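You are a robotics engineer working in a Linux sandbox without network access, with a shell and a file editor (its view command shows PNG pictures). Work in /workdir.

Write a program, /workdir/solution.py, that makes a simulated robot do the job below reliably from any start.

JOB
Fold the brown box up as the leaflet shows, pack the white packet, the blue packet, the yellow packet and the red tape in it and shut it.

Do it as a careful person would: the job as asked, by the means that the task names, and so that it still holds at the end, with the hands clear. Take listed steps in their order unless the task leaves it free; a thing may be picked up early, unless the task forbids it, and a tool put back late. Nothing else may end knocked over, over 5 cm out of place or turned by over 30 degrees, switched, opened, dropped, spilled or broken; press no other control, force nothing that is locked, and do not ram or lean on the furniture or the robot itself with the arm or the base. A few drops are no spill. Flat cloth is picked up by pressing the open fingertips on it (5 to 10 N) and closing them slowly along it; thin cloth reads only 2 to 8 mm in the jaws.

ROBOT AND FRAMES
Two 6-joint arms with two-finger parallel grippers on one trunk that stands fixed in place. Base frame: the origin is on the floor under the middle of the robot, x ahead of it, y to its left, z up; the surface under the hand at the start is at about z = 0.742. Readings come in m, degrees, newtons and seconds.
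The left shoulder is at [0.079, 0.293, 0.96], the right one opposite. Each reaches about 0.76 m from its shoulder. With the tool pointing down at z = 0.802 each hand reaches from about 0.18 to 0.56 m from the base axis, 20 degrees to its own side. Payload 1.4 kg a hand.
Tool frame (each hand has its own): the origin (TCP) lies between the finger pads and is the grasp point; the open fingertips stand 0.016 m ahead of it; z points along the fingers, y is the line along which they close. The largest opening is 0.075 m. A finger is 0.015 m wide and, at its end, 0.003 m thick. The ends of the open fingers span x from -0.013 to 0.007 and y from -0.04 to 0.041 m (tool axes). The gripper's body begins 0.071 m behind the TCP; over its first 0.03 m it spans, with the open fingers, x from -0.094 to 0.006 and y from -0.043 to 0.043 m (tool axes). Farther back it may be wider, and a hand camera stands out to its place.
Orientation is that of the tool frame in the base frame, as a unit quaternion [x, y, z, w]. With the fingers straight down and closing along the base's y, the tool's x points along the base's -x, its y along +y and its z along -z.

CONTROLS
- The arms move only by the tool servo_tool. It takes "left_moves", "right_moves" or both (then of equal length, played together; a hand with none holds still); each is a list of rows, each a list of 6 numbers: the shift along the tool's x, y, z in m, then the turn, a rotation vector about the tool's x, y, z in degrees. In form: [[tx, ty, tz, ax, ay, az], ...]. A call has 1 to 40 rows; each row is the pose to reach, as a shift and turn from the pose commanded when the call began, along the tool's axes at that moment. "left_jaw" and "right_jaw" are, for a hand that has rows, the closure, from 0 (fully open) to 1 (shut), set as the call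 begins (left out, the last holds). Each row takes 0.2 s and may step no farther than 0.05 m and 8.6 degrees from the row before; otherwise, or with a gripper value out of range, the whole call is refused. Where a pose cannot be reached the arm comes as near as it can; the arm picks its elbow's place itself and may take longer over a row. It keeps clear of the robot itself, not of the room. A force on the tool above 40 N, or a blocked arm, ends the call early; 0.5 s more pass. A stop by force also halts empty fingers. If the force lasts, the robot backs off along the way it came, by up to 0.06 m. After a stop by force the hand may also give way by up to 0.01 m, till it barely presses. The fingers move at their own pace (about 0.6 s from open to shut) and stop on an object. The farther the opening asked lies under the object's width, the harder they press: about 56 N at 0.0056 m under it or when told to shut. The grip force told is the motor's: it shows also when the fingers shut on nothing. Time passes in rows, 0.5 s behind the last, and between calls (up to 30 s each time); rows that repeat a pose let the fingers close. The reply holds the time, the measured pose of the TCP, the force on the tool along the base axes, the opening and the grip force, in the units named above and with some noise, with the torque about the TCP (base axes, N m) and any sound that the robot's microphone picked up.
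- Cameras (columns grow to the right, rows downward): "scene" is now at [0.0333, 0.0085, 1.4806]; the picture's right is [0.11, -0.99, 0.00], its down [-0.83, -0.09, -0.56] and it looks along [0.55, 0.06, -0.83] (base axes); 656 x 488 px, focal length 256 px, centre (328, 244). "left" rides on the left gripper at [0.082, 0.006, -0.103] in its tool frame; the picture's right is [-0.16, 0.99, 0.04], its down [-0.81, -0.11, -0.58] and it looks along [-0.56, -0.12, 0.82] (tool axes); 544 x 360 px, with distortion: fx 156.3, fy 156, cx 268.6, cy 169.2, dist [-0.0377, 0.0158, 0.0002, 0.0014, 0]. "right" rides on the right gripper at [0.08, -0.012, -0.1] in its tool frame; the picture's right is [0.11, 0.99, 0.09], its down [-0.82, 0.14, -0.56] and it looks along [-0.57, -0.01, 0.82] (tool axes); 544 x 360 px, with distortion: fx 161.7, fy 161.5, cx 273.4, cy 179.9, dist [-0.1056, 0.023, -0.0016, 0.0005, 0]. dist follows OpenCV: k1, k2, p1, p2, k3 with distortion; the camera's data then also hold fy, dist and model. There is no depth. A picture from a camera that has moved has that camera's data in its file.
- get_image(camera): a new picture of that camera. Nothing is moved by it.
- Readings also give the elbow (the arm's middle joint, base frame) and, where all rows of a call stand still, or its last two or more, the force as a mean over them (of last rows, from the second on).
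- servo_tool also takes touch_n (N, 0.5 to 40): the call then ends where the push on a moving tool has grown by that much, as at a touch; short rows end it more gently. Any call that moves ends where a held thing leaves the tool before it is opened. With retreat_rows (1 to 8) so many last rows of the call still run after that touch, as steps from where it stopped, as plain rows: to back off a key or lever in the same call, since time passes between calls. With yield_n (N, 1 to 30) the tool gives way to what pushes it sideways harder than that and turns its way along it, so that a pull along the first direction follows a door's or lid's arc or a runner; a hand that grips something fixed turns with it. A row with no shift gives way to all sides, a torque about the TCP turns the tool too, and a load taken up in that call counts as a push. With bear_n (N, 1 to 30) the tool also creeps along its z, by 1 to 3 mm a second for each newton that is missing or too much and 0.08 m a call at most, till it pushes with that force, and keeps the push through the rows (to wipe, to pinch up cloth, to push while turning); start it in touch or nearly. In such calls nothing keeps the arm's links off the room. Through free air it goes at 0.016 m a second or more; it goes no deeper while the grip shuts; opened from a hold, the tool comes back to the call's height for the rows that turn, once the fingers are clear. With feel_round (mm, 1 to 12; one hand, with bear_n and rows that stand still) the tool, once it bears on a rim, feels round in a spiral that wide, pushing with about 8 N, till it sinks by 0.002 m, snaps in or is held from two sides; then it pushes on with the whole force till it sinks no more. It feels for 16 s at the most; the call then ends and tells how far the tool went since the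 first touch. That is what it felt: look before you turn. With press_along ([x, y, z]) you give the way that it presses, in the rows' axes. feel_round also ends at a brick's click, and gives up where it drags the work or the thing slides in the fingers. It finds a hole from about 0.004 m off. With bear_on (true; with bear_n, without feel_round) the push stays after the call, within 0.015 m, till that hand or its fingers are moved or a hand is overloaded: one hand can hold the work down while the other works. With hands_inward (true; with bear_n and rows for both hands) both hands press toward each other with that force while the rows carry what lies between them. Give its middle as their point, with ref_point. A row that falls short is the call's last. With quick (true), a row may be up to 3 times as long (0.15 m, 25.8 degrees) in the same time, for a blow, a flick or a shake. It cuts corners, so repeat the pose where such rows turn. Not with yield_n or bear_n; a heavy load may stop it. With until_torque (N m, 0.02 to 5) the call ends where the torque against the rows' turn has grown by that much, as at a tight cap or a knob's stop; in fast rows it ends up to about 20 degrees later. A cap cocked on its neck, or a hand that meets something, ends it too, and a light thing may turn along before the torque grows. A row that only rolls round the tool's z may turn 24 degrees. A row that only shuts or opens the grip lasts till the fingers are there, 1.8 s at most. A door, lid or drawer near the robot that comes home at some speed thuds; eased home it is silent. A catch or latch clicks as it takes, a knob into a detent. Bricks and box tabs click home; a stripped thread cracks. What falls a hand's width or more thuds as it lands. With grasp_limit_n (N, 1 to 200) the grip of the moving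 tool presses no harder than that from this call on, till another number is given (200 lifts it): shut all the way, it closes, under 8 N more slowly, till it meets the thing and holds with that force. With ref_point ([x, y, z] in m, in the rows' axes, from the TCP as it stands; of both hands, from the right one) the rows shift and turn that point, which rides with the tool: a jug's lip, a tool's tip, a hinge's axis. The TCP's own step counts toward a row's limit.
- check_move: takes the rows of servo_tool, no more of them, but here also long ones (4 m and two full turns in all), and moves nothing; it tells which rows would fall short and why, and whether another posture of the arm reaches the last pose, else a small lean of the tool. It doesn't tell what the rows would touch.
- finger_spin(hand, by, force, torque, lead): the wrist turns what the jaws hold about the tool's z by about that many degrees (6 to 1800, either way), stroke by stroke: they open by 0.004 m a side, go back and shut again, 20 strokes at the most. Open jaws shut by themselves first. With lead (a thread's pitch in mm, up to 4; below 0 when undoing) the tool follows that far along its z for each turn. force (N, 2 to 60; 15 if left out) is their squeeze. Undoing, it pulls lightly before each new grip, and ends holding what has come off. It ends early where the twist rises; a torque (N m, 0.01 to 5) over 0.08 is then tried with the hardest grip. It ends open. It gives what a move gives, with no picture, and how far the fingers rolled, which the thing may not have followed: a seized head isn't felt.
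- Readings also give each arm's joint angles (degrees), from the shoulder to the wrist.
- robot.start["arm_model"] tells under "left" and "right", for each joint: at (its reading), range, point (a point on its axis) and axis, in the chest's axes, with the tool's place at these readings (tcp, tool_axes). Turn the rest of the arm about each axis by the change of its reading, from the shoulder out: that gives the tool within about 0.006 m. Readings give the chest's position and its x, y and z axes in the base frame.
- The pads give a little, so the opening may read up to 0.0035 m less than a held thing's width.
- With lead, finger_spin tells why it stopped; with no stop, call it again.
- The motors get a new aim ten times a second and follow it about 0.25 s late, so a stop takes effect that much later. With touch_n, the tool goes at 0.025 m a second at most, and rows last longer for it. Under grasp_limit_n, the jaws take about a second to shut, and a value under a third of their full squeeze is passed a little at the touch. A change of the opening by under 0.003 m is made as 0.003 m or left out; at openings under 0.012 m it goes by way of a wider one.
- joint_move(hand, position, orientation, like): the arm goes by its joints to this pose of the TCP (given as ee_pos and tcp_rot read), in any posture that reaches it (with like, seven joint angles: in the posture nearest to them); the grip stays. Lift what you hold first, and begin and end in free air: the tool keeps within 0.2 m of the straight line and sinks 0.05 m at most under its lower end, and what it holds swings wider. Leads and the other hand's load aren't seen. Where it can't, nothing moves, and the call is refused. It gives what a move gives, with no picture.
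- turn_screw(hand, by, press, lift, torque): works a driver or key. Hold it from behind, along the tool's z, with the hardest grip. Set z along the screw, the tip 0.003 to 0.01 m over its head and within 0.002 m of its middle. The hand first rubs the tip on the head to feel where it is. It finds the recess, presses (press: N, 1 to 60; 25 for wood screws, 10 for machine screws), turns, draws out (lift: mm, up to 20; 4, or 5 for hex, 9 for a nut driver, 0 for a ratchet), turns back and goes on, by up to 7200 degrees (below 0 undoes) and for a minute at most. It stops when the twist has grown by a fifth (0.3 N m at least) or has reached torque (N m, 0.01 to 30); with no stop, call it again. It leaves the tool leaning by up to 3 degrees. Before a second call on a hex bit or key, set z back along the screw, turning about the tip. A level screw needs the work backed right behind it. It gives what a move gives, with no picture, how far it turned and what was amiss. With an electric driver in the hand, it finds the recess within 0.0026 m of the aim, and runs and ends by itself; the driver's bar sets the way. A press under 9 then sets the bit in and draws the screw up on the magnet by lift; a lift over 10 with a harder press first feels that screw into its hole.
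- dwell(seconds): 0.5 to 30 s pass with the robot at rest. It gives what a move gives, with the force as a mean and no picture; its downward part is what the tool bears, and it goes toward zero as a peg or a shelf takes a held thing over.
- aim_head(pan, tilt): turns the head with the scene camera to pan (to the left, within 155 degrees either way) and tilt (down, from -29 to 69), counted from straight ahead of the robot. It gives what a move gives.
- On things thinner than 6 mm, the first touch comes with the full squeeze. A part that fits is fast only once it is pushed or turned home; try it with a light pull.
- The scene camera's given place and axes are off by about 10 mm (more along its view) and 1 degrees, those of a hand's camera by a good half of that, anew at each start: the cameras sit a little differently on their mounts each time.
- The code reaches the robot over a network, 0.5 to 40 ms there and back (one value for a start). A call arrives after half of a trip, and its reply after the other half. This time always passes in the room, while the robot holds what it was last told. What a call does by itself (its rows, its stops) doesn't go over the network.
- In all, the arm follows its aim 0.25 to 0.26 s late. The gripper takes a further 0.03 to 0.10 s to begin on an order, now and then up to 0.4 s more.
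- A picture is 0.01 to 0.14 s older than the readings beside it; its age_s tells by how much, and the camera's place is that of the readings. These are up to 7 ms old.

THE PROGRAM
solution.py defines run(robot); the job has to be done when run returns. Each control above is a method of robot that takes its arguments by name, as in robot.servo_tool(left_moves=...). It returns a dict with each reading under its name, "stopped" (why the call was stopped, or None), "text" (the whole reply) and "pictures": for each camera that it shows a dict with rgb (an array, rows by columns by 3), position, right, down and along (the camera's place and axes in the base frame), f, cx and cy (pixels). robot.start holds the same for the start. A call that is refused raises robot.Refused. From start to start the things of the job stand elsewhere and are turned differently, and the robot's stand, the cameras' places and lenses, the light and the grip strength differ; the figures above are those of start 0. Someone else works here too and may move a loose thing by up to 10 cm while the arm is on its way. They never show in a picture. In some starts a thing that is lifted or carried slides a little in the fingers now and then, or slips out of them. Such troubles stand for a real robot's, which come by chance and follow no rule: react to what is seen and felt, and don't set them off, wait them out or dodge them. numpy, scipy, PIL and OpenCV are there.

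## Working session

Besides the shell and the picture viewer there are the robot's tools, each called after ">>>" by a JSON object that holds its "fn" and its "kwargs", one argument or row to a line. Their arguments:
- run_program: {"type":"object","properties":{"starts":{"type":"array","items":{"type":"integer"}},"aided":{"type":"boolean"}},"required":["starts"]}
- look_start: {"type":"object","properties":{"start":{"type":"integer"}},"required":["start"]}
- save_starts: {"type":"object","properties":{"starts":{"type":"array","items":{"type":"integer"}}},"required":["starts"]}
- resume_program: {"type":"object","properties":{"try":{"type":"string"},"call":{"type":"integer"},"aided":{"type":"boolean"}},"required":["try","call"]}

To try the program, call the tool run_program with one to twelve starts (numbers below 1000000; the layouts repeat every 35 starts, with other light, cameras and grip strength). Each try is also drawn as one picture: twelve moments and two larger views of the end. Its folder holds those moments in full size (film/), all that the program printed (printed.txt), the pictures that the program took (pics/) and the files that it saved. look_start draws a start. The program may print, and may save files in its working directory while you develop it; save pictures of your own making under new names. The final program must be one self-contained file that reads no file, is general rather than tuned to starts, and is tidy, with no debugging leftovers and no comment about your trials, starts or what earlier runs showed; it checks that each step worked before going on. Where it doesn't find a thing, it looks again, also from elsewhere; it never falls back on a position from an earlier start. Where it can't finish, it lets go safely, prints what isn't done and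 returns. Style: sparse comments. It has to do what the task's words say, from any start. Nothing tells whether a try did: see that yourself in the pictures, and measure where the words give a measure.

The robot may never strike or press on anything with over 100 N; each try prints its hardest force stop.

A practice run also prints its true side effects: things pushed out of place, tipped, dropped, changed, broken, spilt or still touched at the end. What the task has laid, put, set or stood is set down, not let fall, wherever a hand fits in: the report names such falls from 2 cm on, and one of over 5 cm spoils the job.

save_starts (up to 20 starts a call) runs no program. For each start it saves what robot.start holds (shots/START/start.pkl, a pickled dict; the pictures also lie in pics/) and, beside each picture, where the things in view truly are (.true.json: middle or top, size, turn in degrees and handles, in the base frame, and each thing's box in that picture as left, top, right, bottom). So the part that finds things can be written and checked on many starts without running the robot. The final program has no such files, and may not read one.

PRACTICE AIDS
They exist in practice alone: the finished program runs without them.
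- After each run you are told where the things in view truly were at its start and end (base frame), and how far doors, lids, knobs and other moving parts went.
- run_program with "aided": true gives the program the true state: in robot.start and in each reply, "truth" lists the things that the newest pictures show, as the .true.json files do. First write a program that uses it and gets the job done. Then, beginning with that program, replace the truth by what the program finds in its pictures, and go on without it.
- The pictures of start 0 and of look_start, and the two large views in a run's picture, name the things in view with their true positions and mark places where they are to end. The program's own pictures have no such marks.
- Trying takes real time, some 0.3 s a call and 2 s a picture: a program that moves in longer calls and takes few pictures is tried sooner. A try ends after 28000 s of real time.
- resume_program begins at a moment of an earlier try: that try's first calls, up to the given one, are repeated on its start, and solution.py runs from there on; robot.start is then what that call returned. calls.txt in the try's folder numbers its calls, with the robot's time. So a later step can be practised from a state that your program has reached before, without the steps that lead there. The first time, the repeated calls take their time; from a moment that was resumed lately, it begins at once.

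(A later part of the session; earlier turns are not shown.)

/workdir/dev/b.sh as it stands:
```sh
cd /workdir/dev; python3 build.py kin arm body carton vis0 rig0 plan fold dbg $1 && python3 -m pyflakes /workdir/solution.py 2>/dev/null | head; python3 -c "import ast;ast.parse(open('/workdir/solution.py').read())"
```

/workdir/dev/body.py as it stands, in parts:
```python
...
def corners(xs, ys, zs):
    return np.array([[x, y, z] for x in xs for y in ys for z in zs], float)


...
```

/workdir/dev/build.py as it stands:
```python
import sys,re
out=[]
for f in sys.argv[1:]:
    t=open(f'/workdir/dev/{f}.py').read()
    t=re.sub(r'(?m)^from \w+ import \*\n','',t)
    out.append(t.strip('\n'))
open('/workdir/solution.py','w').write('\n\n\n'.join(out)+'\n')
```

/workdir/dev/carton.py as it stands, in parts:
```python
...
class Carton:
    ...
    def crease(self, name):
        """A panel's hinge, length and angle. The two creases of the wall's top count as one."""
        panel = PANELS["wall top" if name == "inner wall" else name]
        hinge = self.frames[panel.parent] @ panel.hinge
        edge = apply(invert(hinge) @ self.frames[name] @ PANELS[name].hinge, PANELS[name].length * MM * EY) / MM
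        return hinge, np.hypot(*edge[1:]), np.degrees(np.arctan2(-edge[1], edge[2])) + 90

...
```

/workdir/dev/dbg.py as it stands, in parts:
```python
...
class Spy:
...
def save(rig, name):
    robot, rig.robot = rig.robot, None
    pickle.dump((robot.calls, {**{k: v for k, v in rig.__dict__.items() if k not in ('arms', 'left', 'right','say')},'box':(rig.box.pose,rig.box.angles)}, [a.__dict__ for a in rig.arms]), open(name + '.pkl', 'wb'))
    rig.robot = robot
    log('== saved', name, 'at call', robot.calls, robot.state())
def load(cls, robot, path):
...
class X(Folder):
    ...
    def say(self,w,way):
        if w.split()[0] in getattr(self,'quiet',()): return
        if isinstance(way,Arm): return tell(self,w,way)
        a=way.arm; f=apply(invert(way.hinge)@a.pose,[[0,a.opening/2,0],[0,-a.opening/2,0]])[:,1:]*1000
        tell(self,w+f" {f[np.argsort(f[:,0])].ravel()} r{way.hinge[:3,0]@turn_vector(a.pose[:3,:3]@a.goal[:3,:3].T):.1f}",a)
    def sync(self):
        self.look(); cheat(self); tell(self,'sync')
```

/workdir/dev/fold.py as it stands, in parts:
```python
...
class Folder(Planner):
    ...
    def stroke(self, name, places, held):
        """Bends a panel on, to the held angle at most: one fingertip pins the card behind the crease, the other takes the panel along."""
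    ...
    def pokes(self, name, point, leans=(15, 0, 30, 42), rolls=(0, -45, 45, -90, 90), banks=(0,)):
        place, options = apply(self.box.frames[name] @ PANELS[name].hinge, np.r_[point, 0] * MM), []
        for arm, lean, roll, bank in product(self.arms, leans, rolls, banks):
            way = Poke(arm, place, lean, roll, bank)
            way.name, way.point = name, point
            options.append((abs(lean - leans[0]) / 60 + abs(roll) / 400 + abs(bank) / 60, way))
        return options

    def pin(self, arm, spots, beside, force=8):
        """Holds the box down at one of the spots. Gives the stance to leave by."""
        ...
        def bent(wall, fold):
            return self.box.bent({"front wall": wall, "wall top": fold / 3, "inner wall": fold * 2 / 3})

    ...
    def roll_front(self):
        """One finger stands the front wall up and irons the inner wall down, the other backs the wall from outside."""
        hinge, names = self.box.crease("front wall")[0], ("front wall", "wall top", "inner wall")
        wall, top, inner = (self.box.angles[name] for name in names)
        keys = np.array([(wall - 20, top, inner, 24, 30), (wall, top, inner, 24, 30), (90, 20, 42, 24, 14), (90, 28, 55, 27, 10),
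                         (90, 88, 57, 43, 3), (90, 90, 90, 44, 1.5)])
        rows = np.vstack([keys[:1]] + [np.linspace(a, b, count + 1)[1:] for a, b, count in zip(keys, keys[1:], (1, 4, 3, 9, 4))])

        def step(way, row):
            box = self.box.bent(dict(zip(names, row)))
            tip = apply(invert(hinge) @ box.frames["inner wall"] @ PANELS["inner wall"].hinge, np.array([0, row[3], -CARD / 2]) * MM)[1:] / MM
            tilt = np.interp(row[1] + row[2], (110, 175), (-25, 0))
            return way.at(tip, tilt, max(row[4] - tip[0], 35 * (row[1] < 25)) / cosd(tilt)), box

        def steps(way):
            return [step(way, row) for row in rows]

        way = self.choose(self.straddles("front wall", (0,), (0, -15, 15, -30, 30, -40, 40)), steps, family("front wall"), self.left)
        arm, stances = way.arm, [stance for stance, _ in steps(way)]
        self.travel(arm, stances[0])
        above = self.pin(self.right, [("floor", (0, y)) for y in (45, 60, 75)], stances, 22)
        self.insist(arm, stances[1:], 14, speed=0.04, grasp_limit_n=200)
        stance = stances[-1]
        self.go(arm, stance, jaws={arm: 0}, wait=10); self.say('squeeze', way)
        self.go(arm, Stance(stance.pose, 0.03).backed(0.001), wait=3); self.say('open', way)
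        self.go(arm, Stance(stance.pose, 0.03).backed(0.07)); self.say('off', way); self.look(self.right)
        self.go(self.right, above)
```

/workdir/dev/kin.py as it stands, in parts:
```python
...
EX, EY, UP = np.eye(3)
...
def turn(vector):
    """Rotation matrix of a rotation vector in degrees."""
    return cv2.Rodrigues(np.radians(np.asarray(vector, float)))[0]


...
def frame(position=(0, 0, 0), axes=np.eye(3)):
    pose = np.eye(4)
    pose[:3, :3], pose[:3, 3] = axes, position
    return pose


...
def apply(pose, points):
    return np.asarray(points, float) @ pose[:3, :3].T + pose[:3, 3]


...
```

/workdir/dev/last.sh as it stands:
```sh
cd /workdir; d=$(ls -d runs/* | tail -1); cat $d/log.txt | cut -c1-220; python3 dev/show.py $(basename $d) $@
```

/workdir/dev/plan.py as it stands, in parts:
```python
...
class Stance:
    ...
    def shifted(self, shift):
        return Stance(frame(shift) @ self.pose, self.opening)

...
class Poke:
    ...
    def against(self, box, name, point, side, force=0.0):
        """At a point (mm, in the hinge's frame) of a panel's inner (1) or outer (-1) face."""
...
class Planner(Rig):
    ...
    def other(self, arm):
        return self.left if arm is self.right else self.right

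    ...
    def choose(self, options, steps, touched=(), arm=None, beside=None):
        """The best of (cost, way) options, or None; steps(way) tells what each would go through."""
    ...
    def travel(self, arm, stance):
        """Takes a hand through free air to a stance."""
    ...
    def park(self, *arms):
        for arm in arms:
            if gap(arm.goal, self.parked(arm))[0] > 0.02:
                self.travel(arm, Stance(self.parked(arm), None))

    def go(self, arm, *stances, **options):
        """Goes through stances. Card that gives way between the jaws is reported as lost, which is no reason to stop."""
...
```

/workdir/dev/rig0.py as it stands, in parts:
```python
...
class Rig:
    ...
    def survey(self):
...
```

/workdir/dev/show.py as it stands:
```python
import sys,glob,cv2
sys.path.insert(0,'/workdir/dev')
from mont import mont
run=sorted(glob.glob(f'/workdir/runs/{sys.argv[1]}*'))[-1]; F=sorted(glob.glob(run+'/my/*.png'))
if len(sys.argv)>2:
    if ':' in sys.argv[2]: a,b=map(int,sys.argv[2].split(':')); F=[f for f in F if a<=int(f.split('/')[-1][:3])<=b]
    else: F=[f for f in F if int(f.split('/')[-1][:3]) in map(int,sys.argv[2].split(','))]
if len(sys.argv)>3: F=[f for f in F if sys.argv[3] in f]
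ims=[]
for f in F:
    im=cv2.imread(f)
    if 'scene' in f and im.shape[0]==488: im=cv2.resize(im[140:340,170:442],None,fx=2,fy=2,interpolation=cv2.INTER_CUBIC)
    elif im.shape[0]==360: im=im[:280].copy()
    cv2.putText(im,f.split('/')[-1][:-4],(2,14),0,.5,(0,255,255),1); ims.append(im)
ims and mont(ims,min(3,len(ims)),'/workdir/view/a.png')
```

>>> {"fn": "resume_program", "kwargs": {
  "try": "045_start21",
  "call": 421,
  "aided": true
}}

```text
start 21: the program ran to its end; ended at 779 s after 36 calls; force stops 0; side effects: kit box front is still touched; kit box inner is still touched; picture: runs/049_start21/film.png
truly, at the start (base frame, m): brown box middle [0.386, -0.063, 0.75], turned 173.0 degrees; white packet middle [0.472, 0.172, 0.759], turned 78.0 degrees; brown box inside top [0.386, -0.065, 0.751], turned 173.0 degrees; blue packet middle [0.594, 0.135, 0.759], turned 65.0 degrees; yellow packet middle [0.4, 0.222, 0.758], turned -19.0 degrees; red tape middle [0.324, 0.18, 0.758], turned 21.0 degrees; brown box right side middle [0.27, -0.05, 0.75], turned to 0.0 degrees (shut 90.0, open 0.0); brown box right back ear middle [0.256, -0.171, 0.75], turned to 0.0 degrees (shut 90.0, open 0.0); brown box inner wall middle [0.407, 0.115, 0.75], turned to 0.0 degrees (shut 90.0, open 0.0); brown box wall top middle [0.404, 0.087, 0.75], turned to -0.0 degrees (shut 90.0, open 0.0); brown box right front ear middle [0.284, 0.072, 0.75], turned to -0.0 degrees (shut 90.0, open 0.0); brown box back wall middle [0.373, -0.185, 0.75], turned to -0.0 degrees (shut 90.0, open 0.0); brown box front wall middle [0.4, 0.058, 0.75], turned to -0.0 degrees (shut 90.0, open 0.0); small buffing wheel middle [0.301, 0.381, 0.755], turned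 -74.0 degrees; knurled nut middle [0.372, 0.382, 0.756], turned 108.0 degrees; large buffing wheel middle [0.226, 0.389, 0.755], turned -97.0 degrees
truly, at the end (base frame, m): brown box middle [0.369, -0.062, 0.766], turned 175.0 degrees; white packet middle [0.472, 0.172, 0.759], turned 78.0 degrees; brown box inside top [0.369, -0.064, 0.767], turned 175.0 degrees; blue packet middle [0.594, 0.135, 0.759], turned 65.0 degrees; yellow packet middle [0.374, 0.273, 0.758], turned -19.0 degrees; red tape middle [0.324, 0.18, 0.758], turned 21.0 degrees; brown box wall top middle [0.378, 0.032, 0.834], turned to 29.4 degrees (shut 90.0, open 0.0); brown box inner wall middle [0.375, 0.009, 0.823], turned to 94.0 degrees (shut 90.0, open 0.0); brown box front wall middle [0.378, 0.033, 0.806], turned to 81.2 degrees (shut 90.0, open 0.0); brown box left front ear middle [0.44, 0.021, 0.806], turned to 88.8 degrees (shut 90.0, open 0.0); brown box right front ear middle [0.314, 0.032, 0.806], turned to 88.7 degrees (shut 90.0, open 0.0); brown box left back ear middle [0.424, -0.167, 0.779], turned to 83.1 degrees (shut 90.0, open 0.0); brown box right back ear middle [0.296, -0.155, 0.779], turned to 85.1 degrees (shut 90.0, open 0.0); brown box left side middle [0.461, -0.074, 0.791], turned to 87.6 degrees (shut 90.0, open 0.0); brown box right side middle [0.276, -0.058, 0.791], turned to 87.3 degrees (shut 90.0, open 0.0); brown box back wall middle [0.358, -0.183, 0.751], turned to 5.7 degrees (shut 90.0, open 0.0)
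truly, parts that move: brown box right side turns from 90 (shut) to 0 (open) degrees: 0 at the start, 0 to 87.5 on the way, 87.3 at the end; brown box right back ear turns from 90 (shut) to 0 (open) degrees: 0 at the start, 0 to 85.5 on the way, 85.1 at the end; brown box inner wall turns from 90 (shut) to 0 (open) degrees: 0 at the start, 0 to 124 on the way, 94 at the end; brown box wall top turns from 90 (shut) to 0 (open) degrees: -0 at the start, -0 to 47.8 on the way, 29.4 at the end; brown box right front ear turns from 90 (shut) to 0 (open) degrees: -0 at the start, -0 to 94.1 on the way, 88.7 at the end; brown box back wall turns from 90 (shut) to 0 (open) degrees: -0 at the start, -0.1 to 9.1 on the way, 5.7 at the end; brown box front wall turns from 90 (shut) to 0 (open) degrees: -0 at the start, -0 to 90.9 on the way, 81.2 at the end; brown box left back ear turns from 90 (shut) to 0 (open) degrees: 83.5 at the start, 83.1 to 83.5 on the way, 83.1 at the end
```

```bash
cd /workdir && bash dev/last.sh 444:490 | tail -36
```

```text
  choose {'reach': 10, 'touched': 3, 'things': 1} -0.08 ('left', [('along', 0), ('flip', 0), ('lean', 0)])
  travel lacks -0.6932571056709653 2
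  choose {'arm': 2, 'things': 1} -1.00 ('right', [('lean', 15), ('roll', 0), ('bank', 0)])
428 insist [-0.  -0.1  0.1]: l -0.7,-169.4,47.6 e-1,-1,-0 F-0,0,-1 o40.0 | box370,-68,750/174/0 LBe=84 LFe=89 Ls=86 RBe=86 RFe=88 Rs=82 fw=37 in=29 top=12
429 insist [ 0.1 -0.   0.1]: l -0.3,-155.4,57.9 e-0,-4,-2 F0,-2,-0 o40.0 | fw=50 in=30
430 insist [0.1 0.6 0.1]: l 0.4,-134.7,64.9 e0,-3,-1 F0,-2,-0 o40.0 | fw=64 in=34 top=15
431 insist [0.1 1.1 0.1]: l 0.2,-112.8,66.1 e0,-2,-1 F2,-2,0 o40.0 | fw=81
432 insist [0.1 1.4 0. ]: l 0.2,-94.1,63.6 e0,-2,2 F1,-2,2 o40.0 | LFe=90 RFe=92 fw=90 in=39 top=18
433 insist [-0.   2.  -0.8]: l 0.5,-91.5,61.4 e0,-1,3 F1,-3,1 o42.9 | in=43 top=21
434 insist [-0.1  2.6 -1.7]: l 0.6,-89.5,57.8 e1,-1,2 F1,-3,2 o42.9 | LFe=93 fw=91 in=48 top=24
435 insist [-0.3  3.  -2.4]: l 0.3,-87.0,55.2 e0,-0,3 F1,-3,4 o42.9 | LFe=97 RFe=93 in=52 top=26
436 insist [-0.4  3.4 -3.2]: l -0.9,-80.8,51.3 e-1,4,3 F-0,-2,3 o45.8 | LFe=98 RFe=94 in=56 top=29
437 insist [-0.4  2.9 -3.5]: l -1.1,-79.6,46.5 e-1,4,3 F0,-3,3 o48.9 | LFe=99 in=61 top=31
438 insist [-0.3  2.5 -3.8]: l -1.2,-78.6,40.9 e-1,3,2 F0,-2,4 o48.9 | in=67 top=33
439 insist [-0.3  2.1 -3.9]: l -1.3,-77.1,36.9 e-1,4,3 F4,-3,4 o48.9 | in=71 top=34
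440 insist [-0.2  1.6 -4.2]: l -1.8,-77.1,34.1 e-2,3,4 F1,-1,3 o48.4 | LFe=93 RFe=93 in=80 top=31
441 insist [-0.2  1.5 -4.9]: l -1.9,-78.3,31.9 e-2,2,6 F1,-2,6 o44.7 | LFe=91 RFe=92 fw=90 in=88 top=29
442 insist [-0.2  1.8 -6.4]: l -1.6,-78.8,29.7 e-2,2,8 F1,-2,7 o42.9 | Rs=83 in=94 top=28
443 insist [-0.3  2.2 -8.4]: l -1.7,-80.3,25.7 e-2,1,8 F2,-3,8 o39.3 | Rs=84 in=102 top=29
  # 444 servo_tool stopped in row 1 (left hand): the held thing left the tool; the commanded p []
445 insist [ -0.3   2.8 -10.6]: l -1.0,-83.6,4.2 e-1,-2,-9 F0,-3,9 o35.1 | box371,-66,750/175/0 LBe=83 LFe=90 RBe=85 RFe=90 Rs=86 in=119 top=27
  # 446 servo_tool stopped in row 2 (left hand): the held thing left the tool; the commanded p []
447 insist [-0.   2.4 -8.2]: l -0.6,-87.3,2.4 e-1,-3,-9 F4,-3,3 o30.4 | box370,-65,750/175/0 Ls=87 Rs=87 in=123 top=29
  # 448 servo_tool stopped in row 2 (left hand): the held thing left the tool; the commanded p []
449 insist [ 0.2  2.3 -6. ]: l -0.1,-81.5,2.4 e-0,6,-7 F-1,0,3 o23.7 | box368,-74,750/175/0 in=124 top=37
450 insist [ 0.3  1.3 -3.9]: l -0.2,-80.3,3.1 e-0,10,-5 F1,-2,1 o19.5 | box368,-78,751/175/1 top=42
451 insist [ 0.2 -0.  -2.3]: l -0.0,-82.1,7.0 e-0,11,-0 F0,-1,2 o16.4 | box368,-78,753/175/2 bw=2 in=123 top=47
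452 squeeze [-22.4   7.4  -6.3   6.5] r-3.1: l -0.0,-82.2,6.9 e-0,11,-0 F-0,-1,1 o16.1 | Ls=88 Rs=88 in=122 top=48
453 open [-25.    6.9   5.4   6.1] r-1.5: l -0.5,-86.8,6.5 e-0,7,-2 F0,1,-1 o30.4 | box369,-67,750/175/0 bw=0 fw=89 in=115 top=37
454 off [-21.5  73.1   8.7  73.1] r-0.0: l 0.9,-90.2,73.1 e1,3,-4 F2,-1,-2 o30.2 | box369,-62,766/175/9 LFe=89 RFe=89 Rs=87 bw=9 fw=82 in=95 top=30
457 sync: | box369,-62,766/175/8 bw=6 fw=81 in=94 top=29
== saved d at call 457 box369,-62,766/175/8 LBe=83 LFe=89 Ls=88 RBe=85 RFe=89 Rs=87 bw=6 fw=81 in=94 top=29
```

```bash
cd /workdir
cat >> dev/dbg.py <<'EOF'
def scene_truth(rig, truth=None):
    rig.things=getattr(rig,'things',{})
    for t in truth or rig.robot.truth:
        if t['name']=='box leaflet':
            P=frame([*t['centre'][:2],rig.table],turn(UP*(t['yaw']+90)))
            rig.leaflet=apply(P,[[-.095+.51*z,y,z] for y in np.arange(-.21,.22,.015) for z in np.arange(0,.27,.015)])
        elif t['name'].endswith('packet') or t['name']=='red tape':
            s=t['size']; rig.things[t['name']]=apply(frame([*t['centre'][:2],rig.table],turn(UP*t['yaw'])),corners(np.linspace(-.5,.5,7)*s[0],np.linspace(-.5,.5,6)*s[1],[.01,.021]))
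EOF
python3 - <<'EOF'
import json,glob
for s in range(35):
    T={}
    for f in glob.glob(f'/workdir/shots/{s}/pics/*.true.json'):
        j=json.load(open(f))
        for t in j if isinstance(j,list) else j['things']: T[t['name']]=t
    b=T['brown box']; l=T.get('box leaflet')
    print(s,b['centre'][:2],b['yaw'],l and (l['centre'][:2],l['yaw'],l['size']),end=' ; ')
EOF
tail -8 runs/049_start21/calls.txt | cut -c1-250
```

```text
0 [0.477, -0.112] -168.0 None ; 1 [0.445, -0.045] 166.0 None ; 2 [0.343, -0.131] 160.0 None ; 3 [0.469, -0.127] -176.0 None ; 4 [0.393, -0.143] 168.0 None ; 5 [0.421, -0.077] 163.0 None ; 6 [0.527, -0.214] 158.0 None ; 7 [0.437, -0.133] -179.0 None ; 8 [0.487, -0.079] 177.0 None ; 9 [0.476, -0.06] 167.0 None ; 10 [0.502, -0.147] -174.0 None ; 11 [0.353, -0.222] -178.0 None ; 12 [0.423, -0.181] 175.0 None ; 13 [0.384, -0.126] 151.0 None ; 14 [0.387, -0.088] -165.0 None ; 15 [0.485, -0.212] 167.0 None ; 16 [0.315, -0.138] 146.0 None ; 17 [0.442, -0.321] 169.0 None ; 18 [0.468, -0.077] 167.0 None ; 19 [0.443, -0.089] -170.0 None ; 20 [0.367, -0.163] 169.0 None ; 21 [0.386, -0.063] 173.0 None ; 22 [0.511, -0.081] -163.0 None ; 23 [0.367, -0.153] -175.0 None ; 24 [0.419, -0.126] 179.0 None ; 25 [0.406, -0.119] -171.0 None ; 26 [0.463, -0.198] -179.0 None ; 27 [0.485, -0.175] -177.0 None ; 28 [0.477, -0.332] 177.0 None ; 29 [0.525, -0.228] 160.0 None ; 30 [0.391, -0.142] -179.0 None ; 31 [0.369, -0.142] 179.0 None ; 32 [0.433, -0.158] 171.0 None ; 33 [0.337, -0.055] 137.0 None ; 34 [0.373, -0.134] 179.0 None ; 450 769.9 s servo_tool
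451 771.2 s servo_tool
452 773.9 s servo_tool
453 775.2 s servo_tool
454 776.7 s servo_tool
455 776.8 s get_image
456 778.5 s servo_tool
457 778.5 s get_image
```

```bash
cd /workdir && cat > dev/x4.py <<'EOF'
from dbg import *
def run(robot):
    rig = X(Spy(robot)); rig.survey(); rig.leaflet=np.array([[.9,0,.8]]); scene_truth(rig, robot.start['truth']); save(rig,'survey')
    rig.quiet=('tilt','press','pinch','back','off')
    for k in range(4):
        if rig.box.crease('inner wall')[2]>36: break
        rig.stroke('inner wall',(0,-15,15),90); rig.sync()
    save(rig,'a')
EOF
bash dev/b.sh x4
```

```text
(no output)
```

>>> {"fn": "run_program", "kwargs": {
  "starts": [2,24,30],
  "aided": true
}}

```text
start 2: the program ran to its end; ended at 46 s after 26 calls; force stops 0; side effects: none; picture: runs/050_start2/film.png
truly, at the start (base frame, m): brown box middle [0.343, -0.131, 0.732], turned 160.0 degrees; white packet middle [0.36, 0.114, 0.742], turned -33.0 degrees; brown box inside top [0.343, -0.133, 0.734], turned 160.0 degrees; blue packet middle [0.575, 0.004, 0.741], turned 15.0 degrees; yellow packet middle [0.488, 0.123, 0.741], turned -110.0 degrees; red tape middle [0.29, 0.138, 0.74], turned 70.0 degrees; brown box right side middle [0.233, -0.092, 0.732], turned to 0.0 degrees (shut 90.0, open 0.0); small buffing wheel middle [0.37, 0.229, 0.738], turned -90.0 degrees; brown box back wall middle [0.302, -0.246, 0.732], turned to -0.0 degrees (shut 90.0, open 0.0); large buffing wheel middle [0.258, 0.269, 0.738], turned -96.0 degrees; oil bottle middle [0.387, 0.294, 0.769], turned -149.0 degrees; brown box right back ear middle [0.192, -0.206, 0.732], turned to 0.0 degrees (shut 90.0, open 0.0); brown box right front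 ear middle [0.275, 0.023, 0.732], turned to -0.0 degrees (shut 90.0, open 0.0); brown box front wall middle [0.385, -0.016, 0.732], turned to -0.0 degrees (shut 90.0, open 0.0); brown box left side middle [0.454, -0.171, 0.732], turned to 0.0 degrees (shut 90.0, open 0.0); brown box inner wall middle [0.404, 0.038, 0.732], turned to 0.0 degrees (shut 90.0, open 0.0)
truly, at the end (base frame, m): brown box middle [0.343, -0.131, 0.732], turned 160.0 degrees; white packet middle [0.36, 0.114, 0.742], turned -33.0 degrees; brown box inside top [0.343, -0.133, 0.734], turned 160.0 degrees; blue packet middle [0.575, 0.004, 0.741], turned 15.0 degrees; yellow packet middle [0.488, 0.123, 0.741], turned -110.0 degrees; red tape middle [0.29, 0.138, 0.74], turned 70.0 degrees; brown box back wall middle [0.302, -0.246, 0.732], turned to -0.0 degrees (shut 90.0, open 0.0); brown box right back ear middle [0.192, -0.206, 0.732], turned to 0.0 degrees (shut 90.0, open 0.0); brown box lid middle [0.262, -0.357, 0.732], turned to 0.0 degrees (shut 90.0, open 0.0); brown box right lid wing middle [0.161, -0.324, 0.732], turned to 0.0 degrees (shut 90.0, open 0.0); brown box left back ear middle [0.412, -0.286, 0.732], turned to 0.0 degrees (shut 90.0, open 0.0); brown box right side middle [0.233, -0.092, 0.732], turned to 0.0 degrees (shut 90.0, open 0.0); brown box left lid wing middle [0.362, -0.396, 0.732], turned to 0.0 degrees (shut 90.0, open 0.0); brown box left side middle [0.454, -0.171, 0.732], turned to 0.0 degrees (shut 90.0, open 0.0); brown box lid flap middle [0.224, -0.462, 0.732], turned to 0.0 degrees (shut 90.0, open 0.0); polishing case middle [0.269, 0.507, 0.768], turned -96.0 degrees
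truly, parts that move: brown box right side turns from 90 (shut) to 0 (open) degrees: 0 at the start, 0 to 0 on the way, 0 at the end; brown box back wall turns from 90 (shut) to 0 (open) degrees: -0 at the start, -0 to -0 on the way, -0 at the end; brown box right back ear turns from 90 (shut) to 0 (open) degrees: 0 at the start, 0 to 0 on the way, 0 at the end; brown box right front ear turns from 90 (shut) to 0 (open) degrees: -0 at the start, -0 to -0 on the way, -0 at the end; brown box front wall turns from 90 (shut) to 0 (open) degrees: -0 at the start, -0 to -0 on the way, -0 at the end; brown box left side turns from 90 (shut) to 0 (open) degrees: 0 at the start, 0 to 0 on the way, 0 at the end; brown box inner wall turns from 90 (shut) to 0 (open) degrees: 0 at the start, 0 to 0 on the way, 0 at the end; brown box wall top turns from 90 (shut) to 0 (open) degrees: -0 at the start, -0 to -0 on the way, -0 at the end

start 24: the program ran to its end; ended at 160 s after 99 calls; force stops 0; side effects: none; picture: runs/050_start24/film.png
truly, at the start (base frame, m): brown box middle [0.419, -0.126, 0.746], turned 179.0 degrees; white packet middle [0.44, 0.169, 0.756], turned 125.0 degrees; brown box inside top [0.419, -0.128, 0.748], turned 179.0 degrees; blue packet middle [0.274, 0.188, 0.755], turned 6.0 degrees; yellow packet middle [0.469, 0.25, 0.755], turned 62.0 degrees; red tape middle [0.628, 0.151, 0.754], turned -126.0 degrees; brown box right side middle [0.302, -0.124, 0.746], turned to 0.0 degrees (shut 90.0, open 0.0); knurled nut middle [0.343, 0.303, 0.752], turned 78.0 degrees; brown box right front ear middle [0.304, -0.001, 0.746], turned to -0.0 degrees (shut 90.0, open 0.0); brown box front wall middle [0.421, -0.004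, 0.746], turned to -0.0 degrees (shut 90.0, open 0.0); small buffing wheel middle [0.287, 0.348, 0.752], turned -100.0 degrees; brown box right back ear middle [0.299, -0.246, 0.746], turned to 0.0 degrees (shut 90.0, open 0.0); oil bottle middle [0.413, 0.395, 0.783], turned -102.0 degrees; brown box wall top middle [0.422, 0.025, 0.746], turned to -0.0 degrees (shut 90.0, open 0.0); brown box back wall middle [0.416, -0.248, 0.746], turned to -0.0 degrees (shut 90.0, open 0.0); brown box inner wall middle [0.423, 0.053, 0.746], turned to 0.0 degrees (shut 90.0, open 0.0)
truly, at the end (base frame, m): brown box middle [0.419, -0.128, 0.746], turned 179.0 degrees; white packet middle [0.44, 0.169, 0.756], turned 125.0 degrees; brown box inside top [0.419, -0.129, 0.748], turned 179.0 degrees; blue packet middle [0.274, 0.188, 0.755], turned 6.0 degrees; yellow packet middle [0.469, 0.25, 0.755], turned 62.0 degrees; red tape middle [0.628, 0.151, 0.754], turned -126.0 degrees; brown box inner wall middle [0.422, 0.052, 0.746], turned to -0.2 degrees (shut 90.0, open 0.0); brown box wall top middle [0.422, 0.023, 0.746], turned to 0.4 degrees (shut 90.0, open 0.0); brown box front wall middle [0.421, -0.005, 0.746], turned to -0.0 degrees (shut 90.0, open 0.0); brown box right front ear middle [0.304, -0.003, 0.746], turned to 0.0 degrees (shut 90.0, open 0.0); brown box left front ear middle [0.538, -0.008, 0.746], turned to 0.0 degrees (shut 90.0, open 0.0); brown box right side middle [0.302, -0.125, 0.746], turned to 0.0 degrees (shut 90.0, open 0.0); brown box left side middle [0.536, -0.13, 0.746], turned to 0.0 degrees (shut 90.0, open 0.0); knurled nut middle [0.343, 0.303, 0.752], turned 78.0 degrees; brown box back wall middle [0.416, -0.25, 0.746], turned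 to -0.0 degrees (shut 90.0, open 0.0); brown box right back ear middle [0.299, -0.247, 0.746], turned to -0.0 degrees (shut 90.0, open 0.0)
truly, parts that move: brown box right side turns from 90 (shut) to 0 (open) degrees: 0 at the start, 0 to 0 on the way, 0 at the end; brown box right front ear turns from 90 (shut) to 0 (open) degrees: -0 at the start, -0 to -0 on the way, 0 at the end; brown box front wall turns from 90 (shut) to 0 (open) degrees: -0 at the start, -0.1 to -0 on the way, -0 at the end; brown box right back ear turns from 90 (shut) to 0 (open) degrees: 0 at the start, 0 to 0 on the way, -0 at the end; brown box wall top turns from 90 (shut) to 0 (open) degrees: -0 at the start, -0 to 12.6 on the way, 0.4 at the end; brown box back wall turns from 90 (shut) to 0 (open) degrees: -0 at the start, -0 to -0 on the way, -0 at the end; brown box inner wall turns from 90 (shut) to 0 (open) degrees: 0 at the start, -0.2 to 12.1 on the way, -0.2 at the end; brown box left side turns from 90 (shut) to 0 (open) degrees: 0 at the start, 0 to 0 on the way, 0 at the end

start 30: the program ran to its end; ended at 45 s after 30 calls; force stops 0; side effects: none; picture: runs/050_start30/film.png
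truly, at the start (base frame, m): brown box middle [0.391, -0.142, 0.742], turned -179.0 degrees; white packet middle [0.319, 0.223, 0.752], turned -160.0 degrees; brown box inside top [0.391, -0.144, 0.744], turned -179.0 degrees; blue packet middle [0.581, 0.193, 0.751], turned 152.0 degrees; yellow packet middle [0.671, 0.16, 0.751], turned -11.0 degrees; red tape middle [0.448, 0.175, 0.75], turned 55.0 degrees; brown box right front ear middle [0.271, -0.022, 0.742], turned to -0.0 degrees (shut 90.0, open 0.0); brown box right side middle [0.274, -0.145, 0.742], turned to 0.0 degrees (shut 90.0, open 0.0); small buffing wheel middle [0.31, 0.339, 0.748], turned -132.0 degrees; brown box front wall middle [0.388, -0.02, 0.742], turned to -0.0 degrees (shut 90.0, open 0.0); brown box wall top middle [0.388, 0.009, 0.742], turned to -0.0 degrees (shut 90.0, open 0.0); brown box inner wall middle [0.387, 0.037, 0.742], turned to 0.0 degrees (shut 90.0, open 0.0); large buffing wheel middle [0.24, 0.351, 0.748], turned -88.0 degrees; knurled nut middle [0.411, 0.369, 0.748], turned 74.0 degrees; oil bottle middle [0.389, 0.426, 0.779], turned -93.0 degrees; brown box right back ear middle [0.277, -0.267, 0.742], turned to 0.0 degrees (shut 90.0, open 0.0)
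truly, at the end (base frame, m): brown box middle [0.391, -0.142, 0.742], turned -179.0 degrees; white packet middle [0.319, 0.223, 0.752], turned -160.0 degrees; brown box inside top [0.391, -0.144, 0.744], turned -179.0 degrees; blue packet middle [0.581, 0.193, 0.751], turned 152.0 degrees; yellow packet middle [0.671, 0.16, 0.751], turned -11.0 degrees; red tape middle [0.448, 0.175, 0.75], turned 55.0 degrees; brown box right side middle [0.274, -0.145, 0.742], turned to 0.0 degrees (shut 90.0, open 0.0); brown box right back ear middle [0.277, -0.267, 0.742], turned to 0.0 degrees (shut 90.0, open 0.0); brown box back wall middle [0.394, -0.265, 0.742], turned to -0.0 degrees (shut 90.0, open 0.0); brown box right front ear middle [0.271, -0.022, 0.742], turned to -0.0 degrees (shut 90.0, open 0.0); brown box front wall middle [0.388, -0.02, 0.742], turned to -0.0 degrees (shut 90.0, open 0.0); brown box wall top middle [0.388, 0.009, 0.742], turned to -0.0 degrees (shut 90.0, open 0.0); brown box left side middle [0.508, -0.14, 0.742], turned to 0.0 degrees (shut 90.0, open 0.0); brown box right lid wing middle [0.29, -0.387, 0.742], turned to 0.0 degrees (shut 90.0, open 0.0); brown box inner wall middle [0.387, 0.037, 0.742], turned to 0.0 degrees (shut 90.0, open 0.0); brown box left back ear middle [0.511, -0.261, 0.742], turned to 0.0 degrees (shut 90.0, open 0.0)
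truly, parts that move: brown box right front ear turns from 90 (shut) to 0 (open) degrees: -0 at the start, -0 to -0 on the way, -0 at the end; brown box right side turns from 90 (shut) to 0 (open) degrees: 0 at the start, 0 to 0 on the way, 0 at the end; brown box front wall turns from 90 (shut) to 0 (open) degrees: -0 at the start, -0 to -0 on the way, -0 at the end; brown box wall top turns from 90 (shut) to 0 (open) degrees: -0 at the start, -0 to -0 on the way, -0 at the end; brown box inner wall turns from 90 (shut) to 0 (open) degrees: 0 at the start, 0 to 0 on the way, 0 at the end; brown box right back ear turns from 90 (shut) to 0 (open) degrees: 0 at the start, 0 to 0 on the way, 0 at the end; brown box left front ear turns from 90 (shut) to 0 (open) degrees: -0 at the start, -0 to -0 on the way, -0 at the end; brown box right lid wing turns from 90 (shut) to 0 (open) degrees: 0 at the start, 0 to 0 on the way, 0 at the end
```

```bash
cd /workdir && for d in $(ls -d runs/* | tail -3); do echo $d; grep -v '^ \[' $d/log.txt | cut -c1-150; done
```

```text
runs/050_start2
  # 26 servo_tool  ["right hand out of reach, approached as far as the arm can: row 4 (row 4: the arm would meet the robot's body; short by 0.005 m an
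runs/050_start24
survey 15 2.347109813070455 
== saved survey at call 34 box419,-126,746/179/0 Rw=0 flap=0
  choose {'plate': 1, 'reach': 23} -0.40 ('left', [('along', -15), ('flip', 0), ('lean', 0), ('tilt', 16)])
  resync [ 0.2 -0.4  1.  -0.9 -0.2  0.1]
47 held [-7.3  5.3 54.5 23.4] r0.3: l 20.1,-171.3,14.3 e5,-2,4 F-1,1,26 o64.3 | box419,-126,746/179/0 in=12 top=12
52 sync: | in=0 top=0
  choose {'plate': 1, 'reach': 23} -0.36 ('left', [('along', -15), ('flip', 0), ('lean', 0), ('tilt', 16)])
61 held [-7.6  6.2 55.  24.7] r0.5: l 17.9,-171.4,15.5 e3,-2,5 F3,-1,26 o65.3 | in=12 top=12
66 sync: | box419,-127,746/179/0 in=0 top=0
  choose {'plate': 1, 'reach': 23} -0.27 ('left', [('along', -15), ('flip', 0), ('lean', 0), ('tilt', 16)])
78 held [-6.4  5.5 57.4 23.9] r0.1: l 17.4,-173.2,14.7 e2,-3,4 F-0,2,26 o66.4 | in=12 top=12
83 sync: | in=0 top=0
  choose {'plate': 1, 'reach': 23} -0.27 ('left', [('along', -15), ('flip', 0), ('lean', 0), ('tilt', 16)])
94 held [-5.4  6.2 56.5 24.6] r0.5: l 17.4,-173.3,15.4 e2,-4,5 F1,0,26 o64.6 | in=12 top=12
99 sync: | box419,-128,746/179/0 in=0 top=0
== saved a at call 99 box419,-128,746/179/0 LFe=0 Ls=0 RBe=-0 RFe=0 Rs=0 bw=-0 fw=-0 in=-0 top=0
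runs/050_start30
  # 30 servo_tool  ["right hand out of reach, approached as far as the arm can: row 10 (row 10: the arm would meet the robot's body; short by 0.007 m 
```

```bash
cd /workdir
python3 - <<'EOF'
p='dev/fold.py'; t=open(p).read()
t=t.replace('''(wall - 20, top, inner, 24, 30), (wall, top, inner, 24, 30), (90, 20, 42, 24, 14), (90, 28, 55, 27, 10),
                         (90, 88, 57, 43, 3), (90, 90, 90, 44, 1.5)''','''(wall - 20, top, inner, 14, 30), (wall, top, inner, 14, 30), (90, 20, 38, 14, 14), (90, 45, 48, 17, 14),
                         (90, 88, 55, 36, 8), (90, 90, 90, 36, 1.5)''').replace("(1, 4, 3, 9, 4)","(1, 4, 6, 9, 4)")
open(p,'w').write(t)
EOF
cat > dev/x3.py <<'EOF'
from dbg import *
def run(robot):
    rig = self = load(X, robot, '045_start21/c'); rig.quiet=(); rig.park(rig.right)
    for name in ('right side','left side'):
        angle=self.box.angles[name]; held=93
        def step(way, bend, force=0.0):
            box = self.box.bent({name: bend})
            return way.against(box, name, way.point, -1, force), box
        def steps(way):
            path = [step(way, bend) for bend in np.linspace(angle - 15, held, 3)]
            return [(path[0][0].shifted(0.045 * UP), self.box)] + path
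        arm=self.left
        way = self.choose(self.pokes(name, (0, 38)), steps, {name}, arm)
        above = self.pin(self.other(arm), [("lid", (0, 50))], [stance for stance, _ in steps(way)])
        self.travel(arm, steps(way)[0][0])
        self.go(arm, steps(way)[1][0]); self.go(arm, step(way,held,2)[0],wait=10); self.say('nudge',arm)
        self.go(arm, steps(way)[1][0], steps(way)[0][0]); self.go(self.other(arm), above); rig.sync()
    save(rig,'c')
    rig.roll_front(); rig.sync(); save(rig,'d')
EOF
bash dev/b.sh x3
```

```text
(no output)
```

>>> {"fn": "resume_program", "kwargs": {
  "try": "045_start21",
  "call": 421,
  "aided": true
}}

```text
start 21: the program ran to its end; ended at 814 s after 61 calls; force stops 0; side effects: kit box inner is still touched; picture: runs/051_start21/film.png
truly, at the start (base frame, m): brown box middle [0.386, -0.063, 0.75], turned 173.0 degrees; white packet middle [0.472, 0.172, 0.759], turned 78.0 degrees; brown box inside top [0.386, -0.065, 0.751], turned 173.0 degrees; blue packet middle [0.594, 0.135, 0.759], turned 65.0 degrees; yellow packet middle [0.4, 0.222, 0.758], turned -19.0 degrees; red tape middle [0.324, 0.18, 0.758], turned 21.0 degrees; brown box right side middle [0.27, -0.05, 0.75], turned to 0.0 degrees (shut 90.0, open 0.0); brown box right back ear middle [0.256, -0.171, 0.75], turned to 0.0 degrees (shut 90.0, open 0.0); brown box inner wall middle [0.407, 0.115, 0.75], turned to 0.0 degrees (shut 90.0, open 0.0); brown box wall top middle [0.404, 0.087, 0.75], turned to -0.0 degrees (shut 90.0, open 0.0); brown box right front ear middle [0.284, 0.072, 0.75], turned to -0.0 degrees (shut 90.0, open 0.0); brown box back wall middle [0.373, -0.185, 0.75], turned to -0.0 degrees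 (shut 90.0, open 0.0); brown box front wall middle [0.4, 0.058, 0.75], turned to -0.0 degrees (shut 90.0, open 0.0); small buffing wheel middle [0.301, 0.381, 0.755], turned -74.0 degrees; knurled nut middle [0.372, 0.382, 0.756], turned 108.0 degrees; large buffing wheel middle [0.226, 0.389, 0.755], turned -97.0 degrees
truly, at the end (base frame, m): brown box middle [0.366, -0.074, 0.75], turned 175.0 degrees; white packet middle [0.472, 0.172, 0.759], turned 78.0 degrees; brown box inside top [0.366, -0.076, 0.751], turned 175.0 degrees; blue packet middle [0.594, 0.135, 0.759], turned 65.0 degrees; yellow packet middle [0.374, 0.273, 0.758], turned -19.0 degrees; red tape middle [0.324, 0.18, 0.758], turned 21.0 degrees; brown box inner wall middle [0.377, 0.04, 0.826], turned to 30.8 degrees (shut 90.0, open 0.0); brown box wall top middle [0.377, 0.046, 0.799], turned to 13.1 degrees (shut 90.0, open 0.0); brown box front wall middle [0.376, 0.034, 0.773], turned to 62.7 degrees (shut 90.0, open 0.0); brown box right front ear middle [0.311, 0.025, 0.778], turned to 87.9 degrees (shut 90.0, open 0.0); brown box left front ear middle [0.436, 0.014, 0.775], turned to 88.6 degrees (shut 90.0, open 0.0); brown box left back ear middle [0.42, -0.176, 0.775], turned to 83.4 degrees (shut 90.0, open 0.0); brown box right back ear middle [0.293, -0.163, 0.778], turned to 85.4 degrees (shut 90.0, open 0.0); brown box back wall middle [0.356, -0.196, 0.75], turned to -0.0 degrees (shut 90.0, open 0.0); brown box right side middle [0.273, -0.066, 0.775], turned to 85.1 degrees (shut 90.0, open 0.0); brown box left side middle [0.457, -0.082, 0.776], turned to 90.8 degrees (shut 90.0, open 0.0)
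truly, parts that move: brown box right side turns from 90 (shut) to 0 (open) degrees: 0 at the start, 0 to 92 on the way, 85.1 at the end; brown box right back ear turns from 90 (shut) to 0 (open) degrees: 0 at the start, 0 to 85.5 on the way, 85.4 at the end; brown box inner wall turns from 90 (shut) to 0 (open) degrees: 0 at the start, 0 to 32.4 on the way, 30.8 at the end; brown box wall top turns from 90 (shut) to 0 (open) degrees: -0 at the start, -0 to 24.2 on the way, 13.1 at the end; brown box right front ear turns from 90 (shut) to 0 (open) degrees: -0 at the start, -0 to 102.7 on the way, 87.9 at the end; brown box back wall turns from 90 (shut) to 0 (open) degrees: -0 at the start, -0.1 to 0.1 on the way, -0 at the end; brown box front wall turns from 90 (shut) to 0 (open) degrees: -0 at the start, -0 to 91.2 on the way, 62.7 at the end; brown box left back ear turns from 90 (shut) to 0 (open) degrees: 83.5 at the start, 83.4 to 83.5 on the way, 83.4 at the end
```

```bash
cd /workdir && bash dev/last.sh 444:490 | grep -v choose | tail -42
```

```text
430 nudge: l 97.6,0.6,39.0 e-4,1,0 F1,-1,1 | box371,-68,750/174/0 LBe=84 RBe=86 RFe=88 Rs=92 fw=34
433 sync: | Rs=86
  resync [-0.2 -0.8  1.   0.   0.1 -0.3]
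442 nudge: l -103.8,-1.0,36.0 e4,-1,-3 F-3,0,0 | box368,-68,750/174/0 LFe=89 Ls=92 fw=33
445 sync: | Ls=91
== saved c at call 445 box368,-68,750/174/0 LBe=84 LFe=89 Ls=91 Lw=0 RBe=86 Rw=0 bw=-0 flap=0 lid=0
  travel lacks -1.455517218535209 2
452 insist [ 0.  -0.2 -0.2]: l 1.5,-168.2,38.9 e2,-1,-1 F1,-2,1 o39.0 | box367,-67,750/174/0 LFe=88 fw=26 in=28 top=10
453 insist [-0.1 -0.1 -0.2]: l -0.3,-153.8,50.1 e-0,-1,-1 F-1,-1,-1 o39.0 |
454 insist [ 0.1 -0.1  0.2]: l -0.4,-139.0,58.0 e-0,-2,-1 F0,-2,-1 o39.0 | fw=30
455 insist [0.1 0.2 0.1]: l -0.5,-125.4,60.7 e-0,-6,-1 F2,-1,-0 o39.0 | fw=41 in=31 top=13
456 insist [-0.1  1.5 -0.6]: l -3.0,-110.7,62.1 e-3,-9,3 F1,-5,2 o39.3 | fw=58 top=14
457 insist [-0.4  3.8 -2.9]: l -3.3,-106.0,61.7 e-3,-6,3 F4,-7,8 o39.3 | LFe=89 fw=63 in=30
458 insist [-0.7  5.6 -4.8]: l -2.7,-93.1,66.5 e-3,3,8 F2,-5,7 o34.6 | fw=80 in=19 top=9
459 insist [-1.2  6.3 -7.1]: l -2.6,-83.2,68.6 e-3,12,12 F2,-5,11 o35.6 | LFe=90 RFe=90 fw=90 in=12 top=6
460 insist [-1.7  5.7 -9.4]: l -3.3,-83.6,68.2 e-3,11,14 F3,-6,15 o35.6 |
461 insist [ -2.5   5.6 -12.3]: l -3.5,-82.1,69.4 e-3,12,17 F4,-6,18 o38.5 | in=15 top=8
462 insist [ -2.8   4.6 -12.9]: l -3.7,-82.1,69.5 e-4,11,20 F5,-6,24 o38.5 |
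463 insist [ -3.    4.  -13.1]: l -3.7,-80.6,70.5 e-4,11,23 F6,-6,22 o41.1 | in=17 top=9
464 insist [ -3.2   3.7 -13.1]: l -3.8,-78.8,71.0 e-4,12,27 F5,-6,25 o43.7 | box367,-68,750/174/0 RFe=91 fw=91 in=20 top=12
465 insist [ -3.4   3.7 -13.1]: l -3.7,-79.2,69.8 e-4,10,29 F8,-7,27 o43.7 | LFe=92 RFe=92
466 insist [ -3.5   3.9 -13. ]: l -3.2,-78.0,68.8 e-3,10,31 F9,-9,26 o43.7 | LFe=99 RFe=97 top=13
467 insist [ -3.6   4.  -12.9]: l -3.5,-77.5,68.1 e-3,10,33 F7,-8,28 o43.7 | LFe=102 RFe=100 top=15
468 insist [ -3.6   4.  -12.9]: l -2.8,-77.2,65.3 e-3,10,34 F8,-10,28 o43.9 | LFe=103 top=17
469 insist [ -3.6   3.9 -13. ]: l -2.8,-77.1,63.8 e-3,9,36 F10,-9,30 o43.7 | LFe=105 RFe=101 Rs=85 in=21 top=18
470 insist [ -3.6   3.7 -13. ]: l -2.7,-76.6,62.4 e-3,10,38 F10,-8,29 o43.2 | LFe=107 RFe=103 in=22 top=20
471 insist [ -3.6   3.5 -13.1]: l -3.0,-76.2,62.1 e-3,10,41 F8,-7,32 o41.9 | in=21 top=22
472 insist [ -3.5   3.3 -13.1]: l -3.3,-75.7,60.6 e-3,12,41 F9,-7,33 o41.6 | box368,-68,750/174/0 LFe=108 in=23 top=23
473 insist [ -3.5   2.8 -13.3]: l -3.8,-76.2,59.4 e-4,13,41 F9,-6,31 o41.6 | RFe=102 in=26 top=24
474 insist [ -3.4   2.2 -13.4]: l -4.5,-77.3,58.5 e-4,14,41 F8,-4,30 o41.6 | in=29
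475 insist [ -3.3   1.6 -13.5]: l -4.8,-77.6,58.1 e-5,16,41 F8,-2,30 o41.6 | LFe=105 RFe=100 in=30
476 squeeze [-40.6  61.5   0.9  59. ] r-3.5: l -6.4,-76.8,60.2 e-6,17,43 F4,-1,21 o41.6 | LFe=95 RFe=93 in=32
477 open [-40.4  61.5   0.8  59.1] r-3.3: l -6.4,-76.8,60.3 e-7,16,42 F4,-1,19 o41.3 | LFe=93 RFe=92 top=23
  # 478 servo_tool stopped in row 5 (left hand): the held thing left the tool; the commanded p []
479 off [-16.9  86.8  12.2  86.9] r0.3: l 16.3,-94.2,86.8 e-2,-1,2 F-3,1,-0 o29.1 | box367,-68,750/175/0 LBe=83 LFe=89 RBe=85 RFe=88 fw=67 in=31 top=13
482 sync: | box366,-74,750/175/0 fw=63
== saved d at call 482 box366,-74,750/175/0 LBe=83 LFe=89 Ls=91 RBe=85 RFe=88 Rs=85 bw=-0 fw=63 in=31 lid=0 top=13
```

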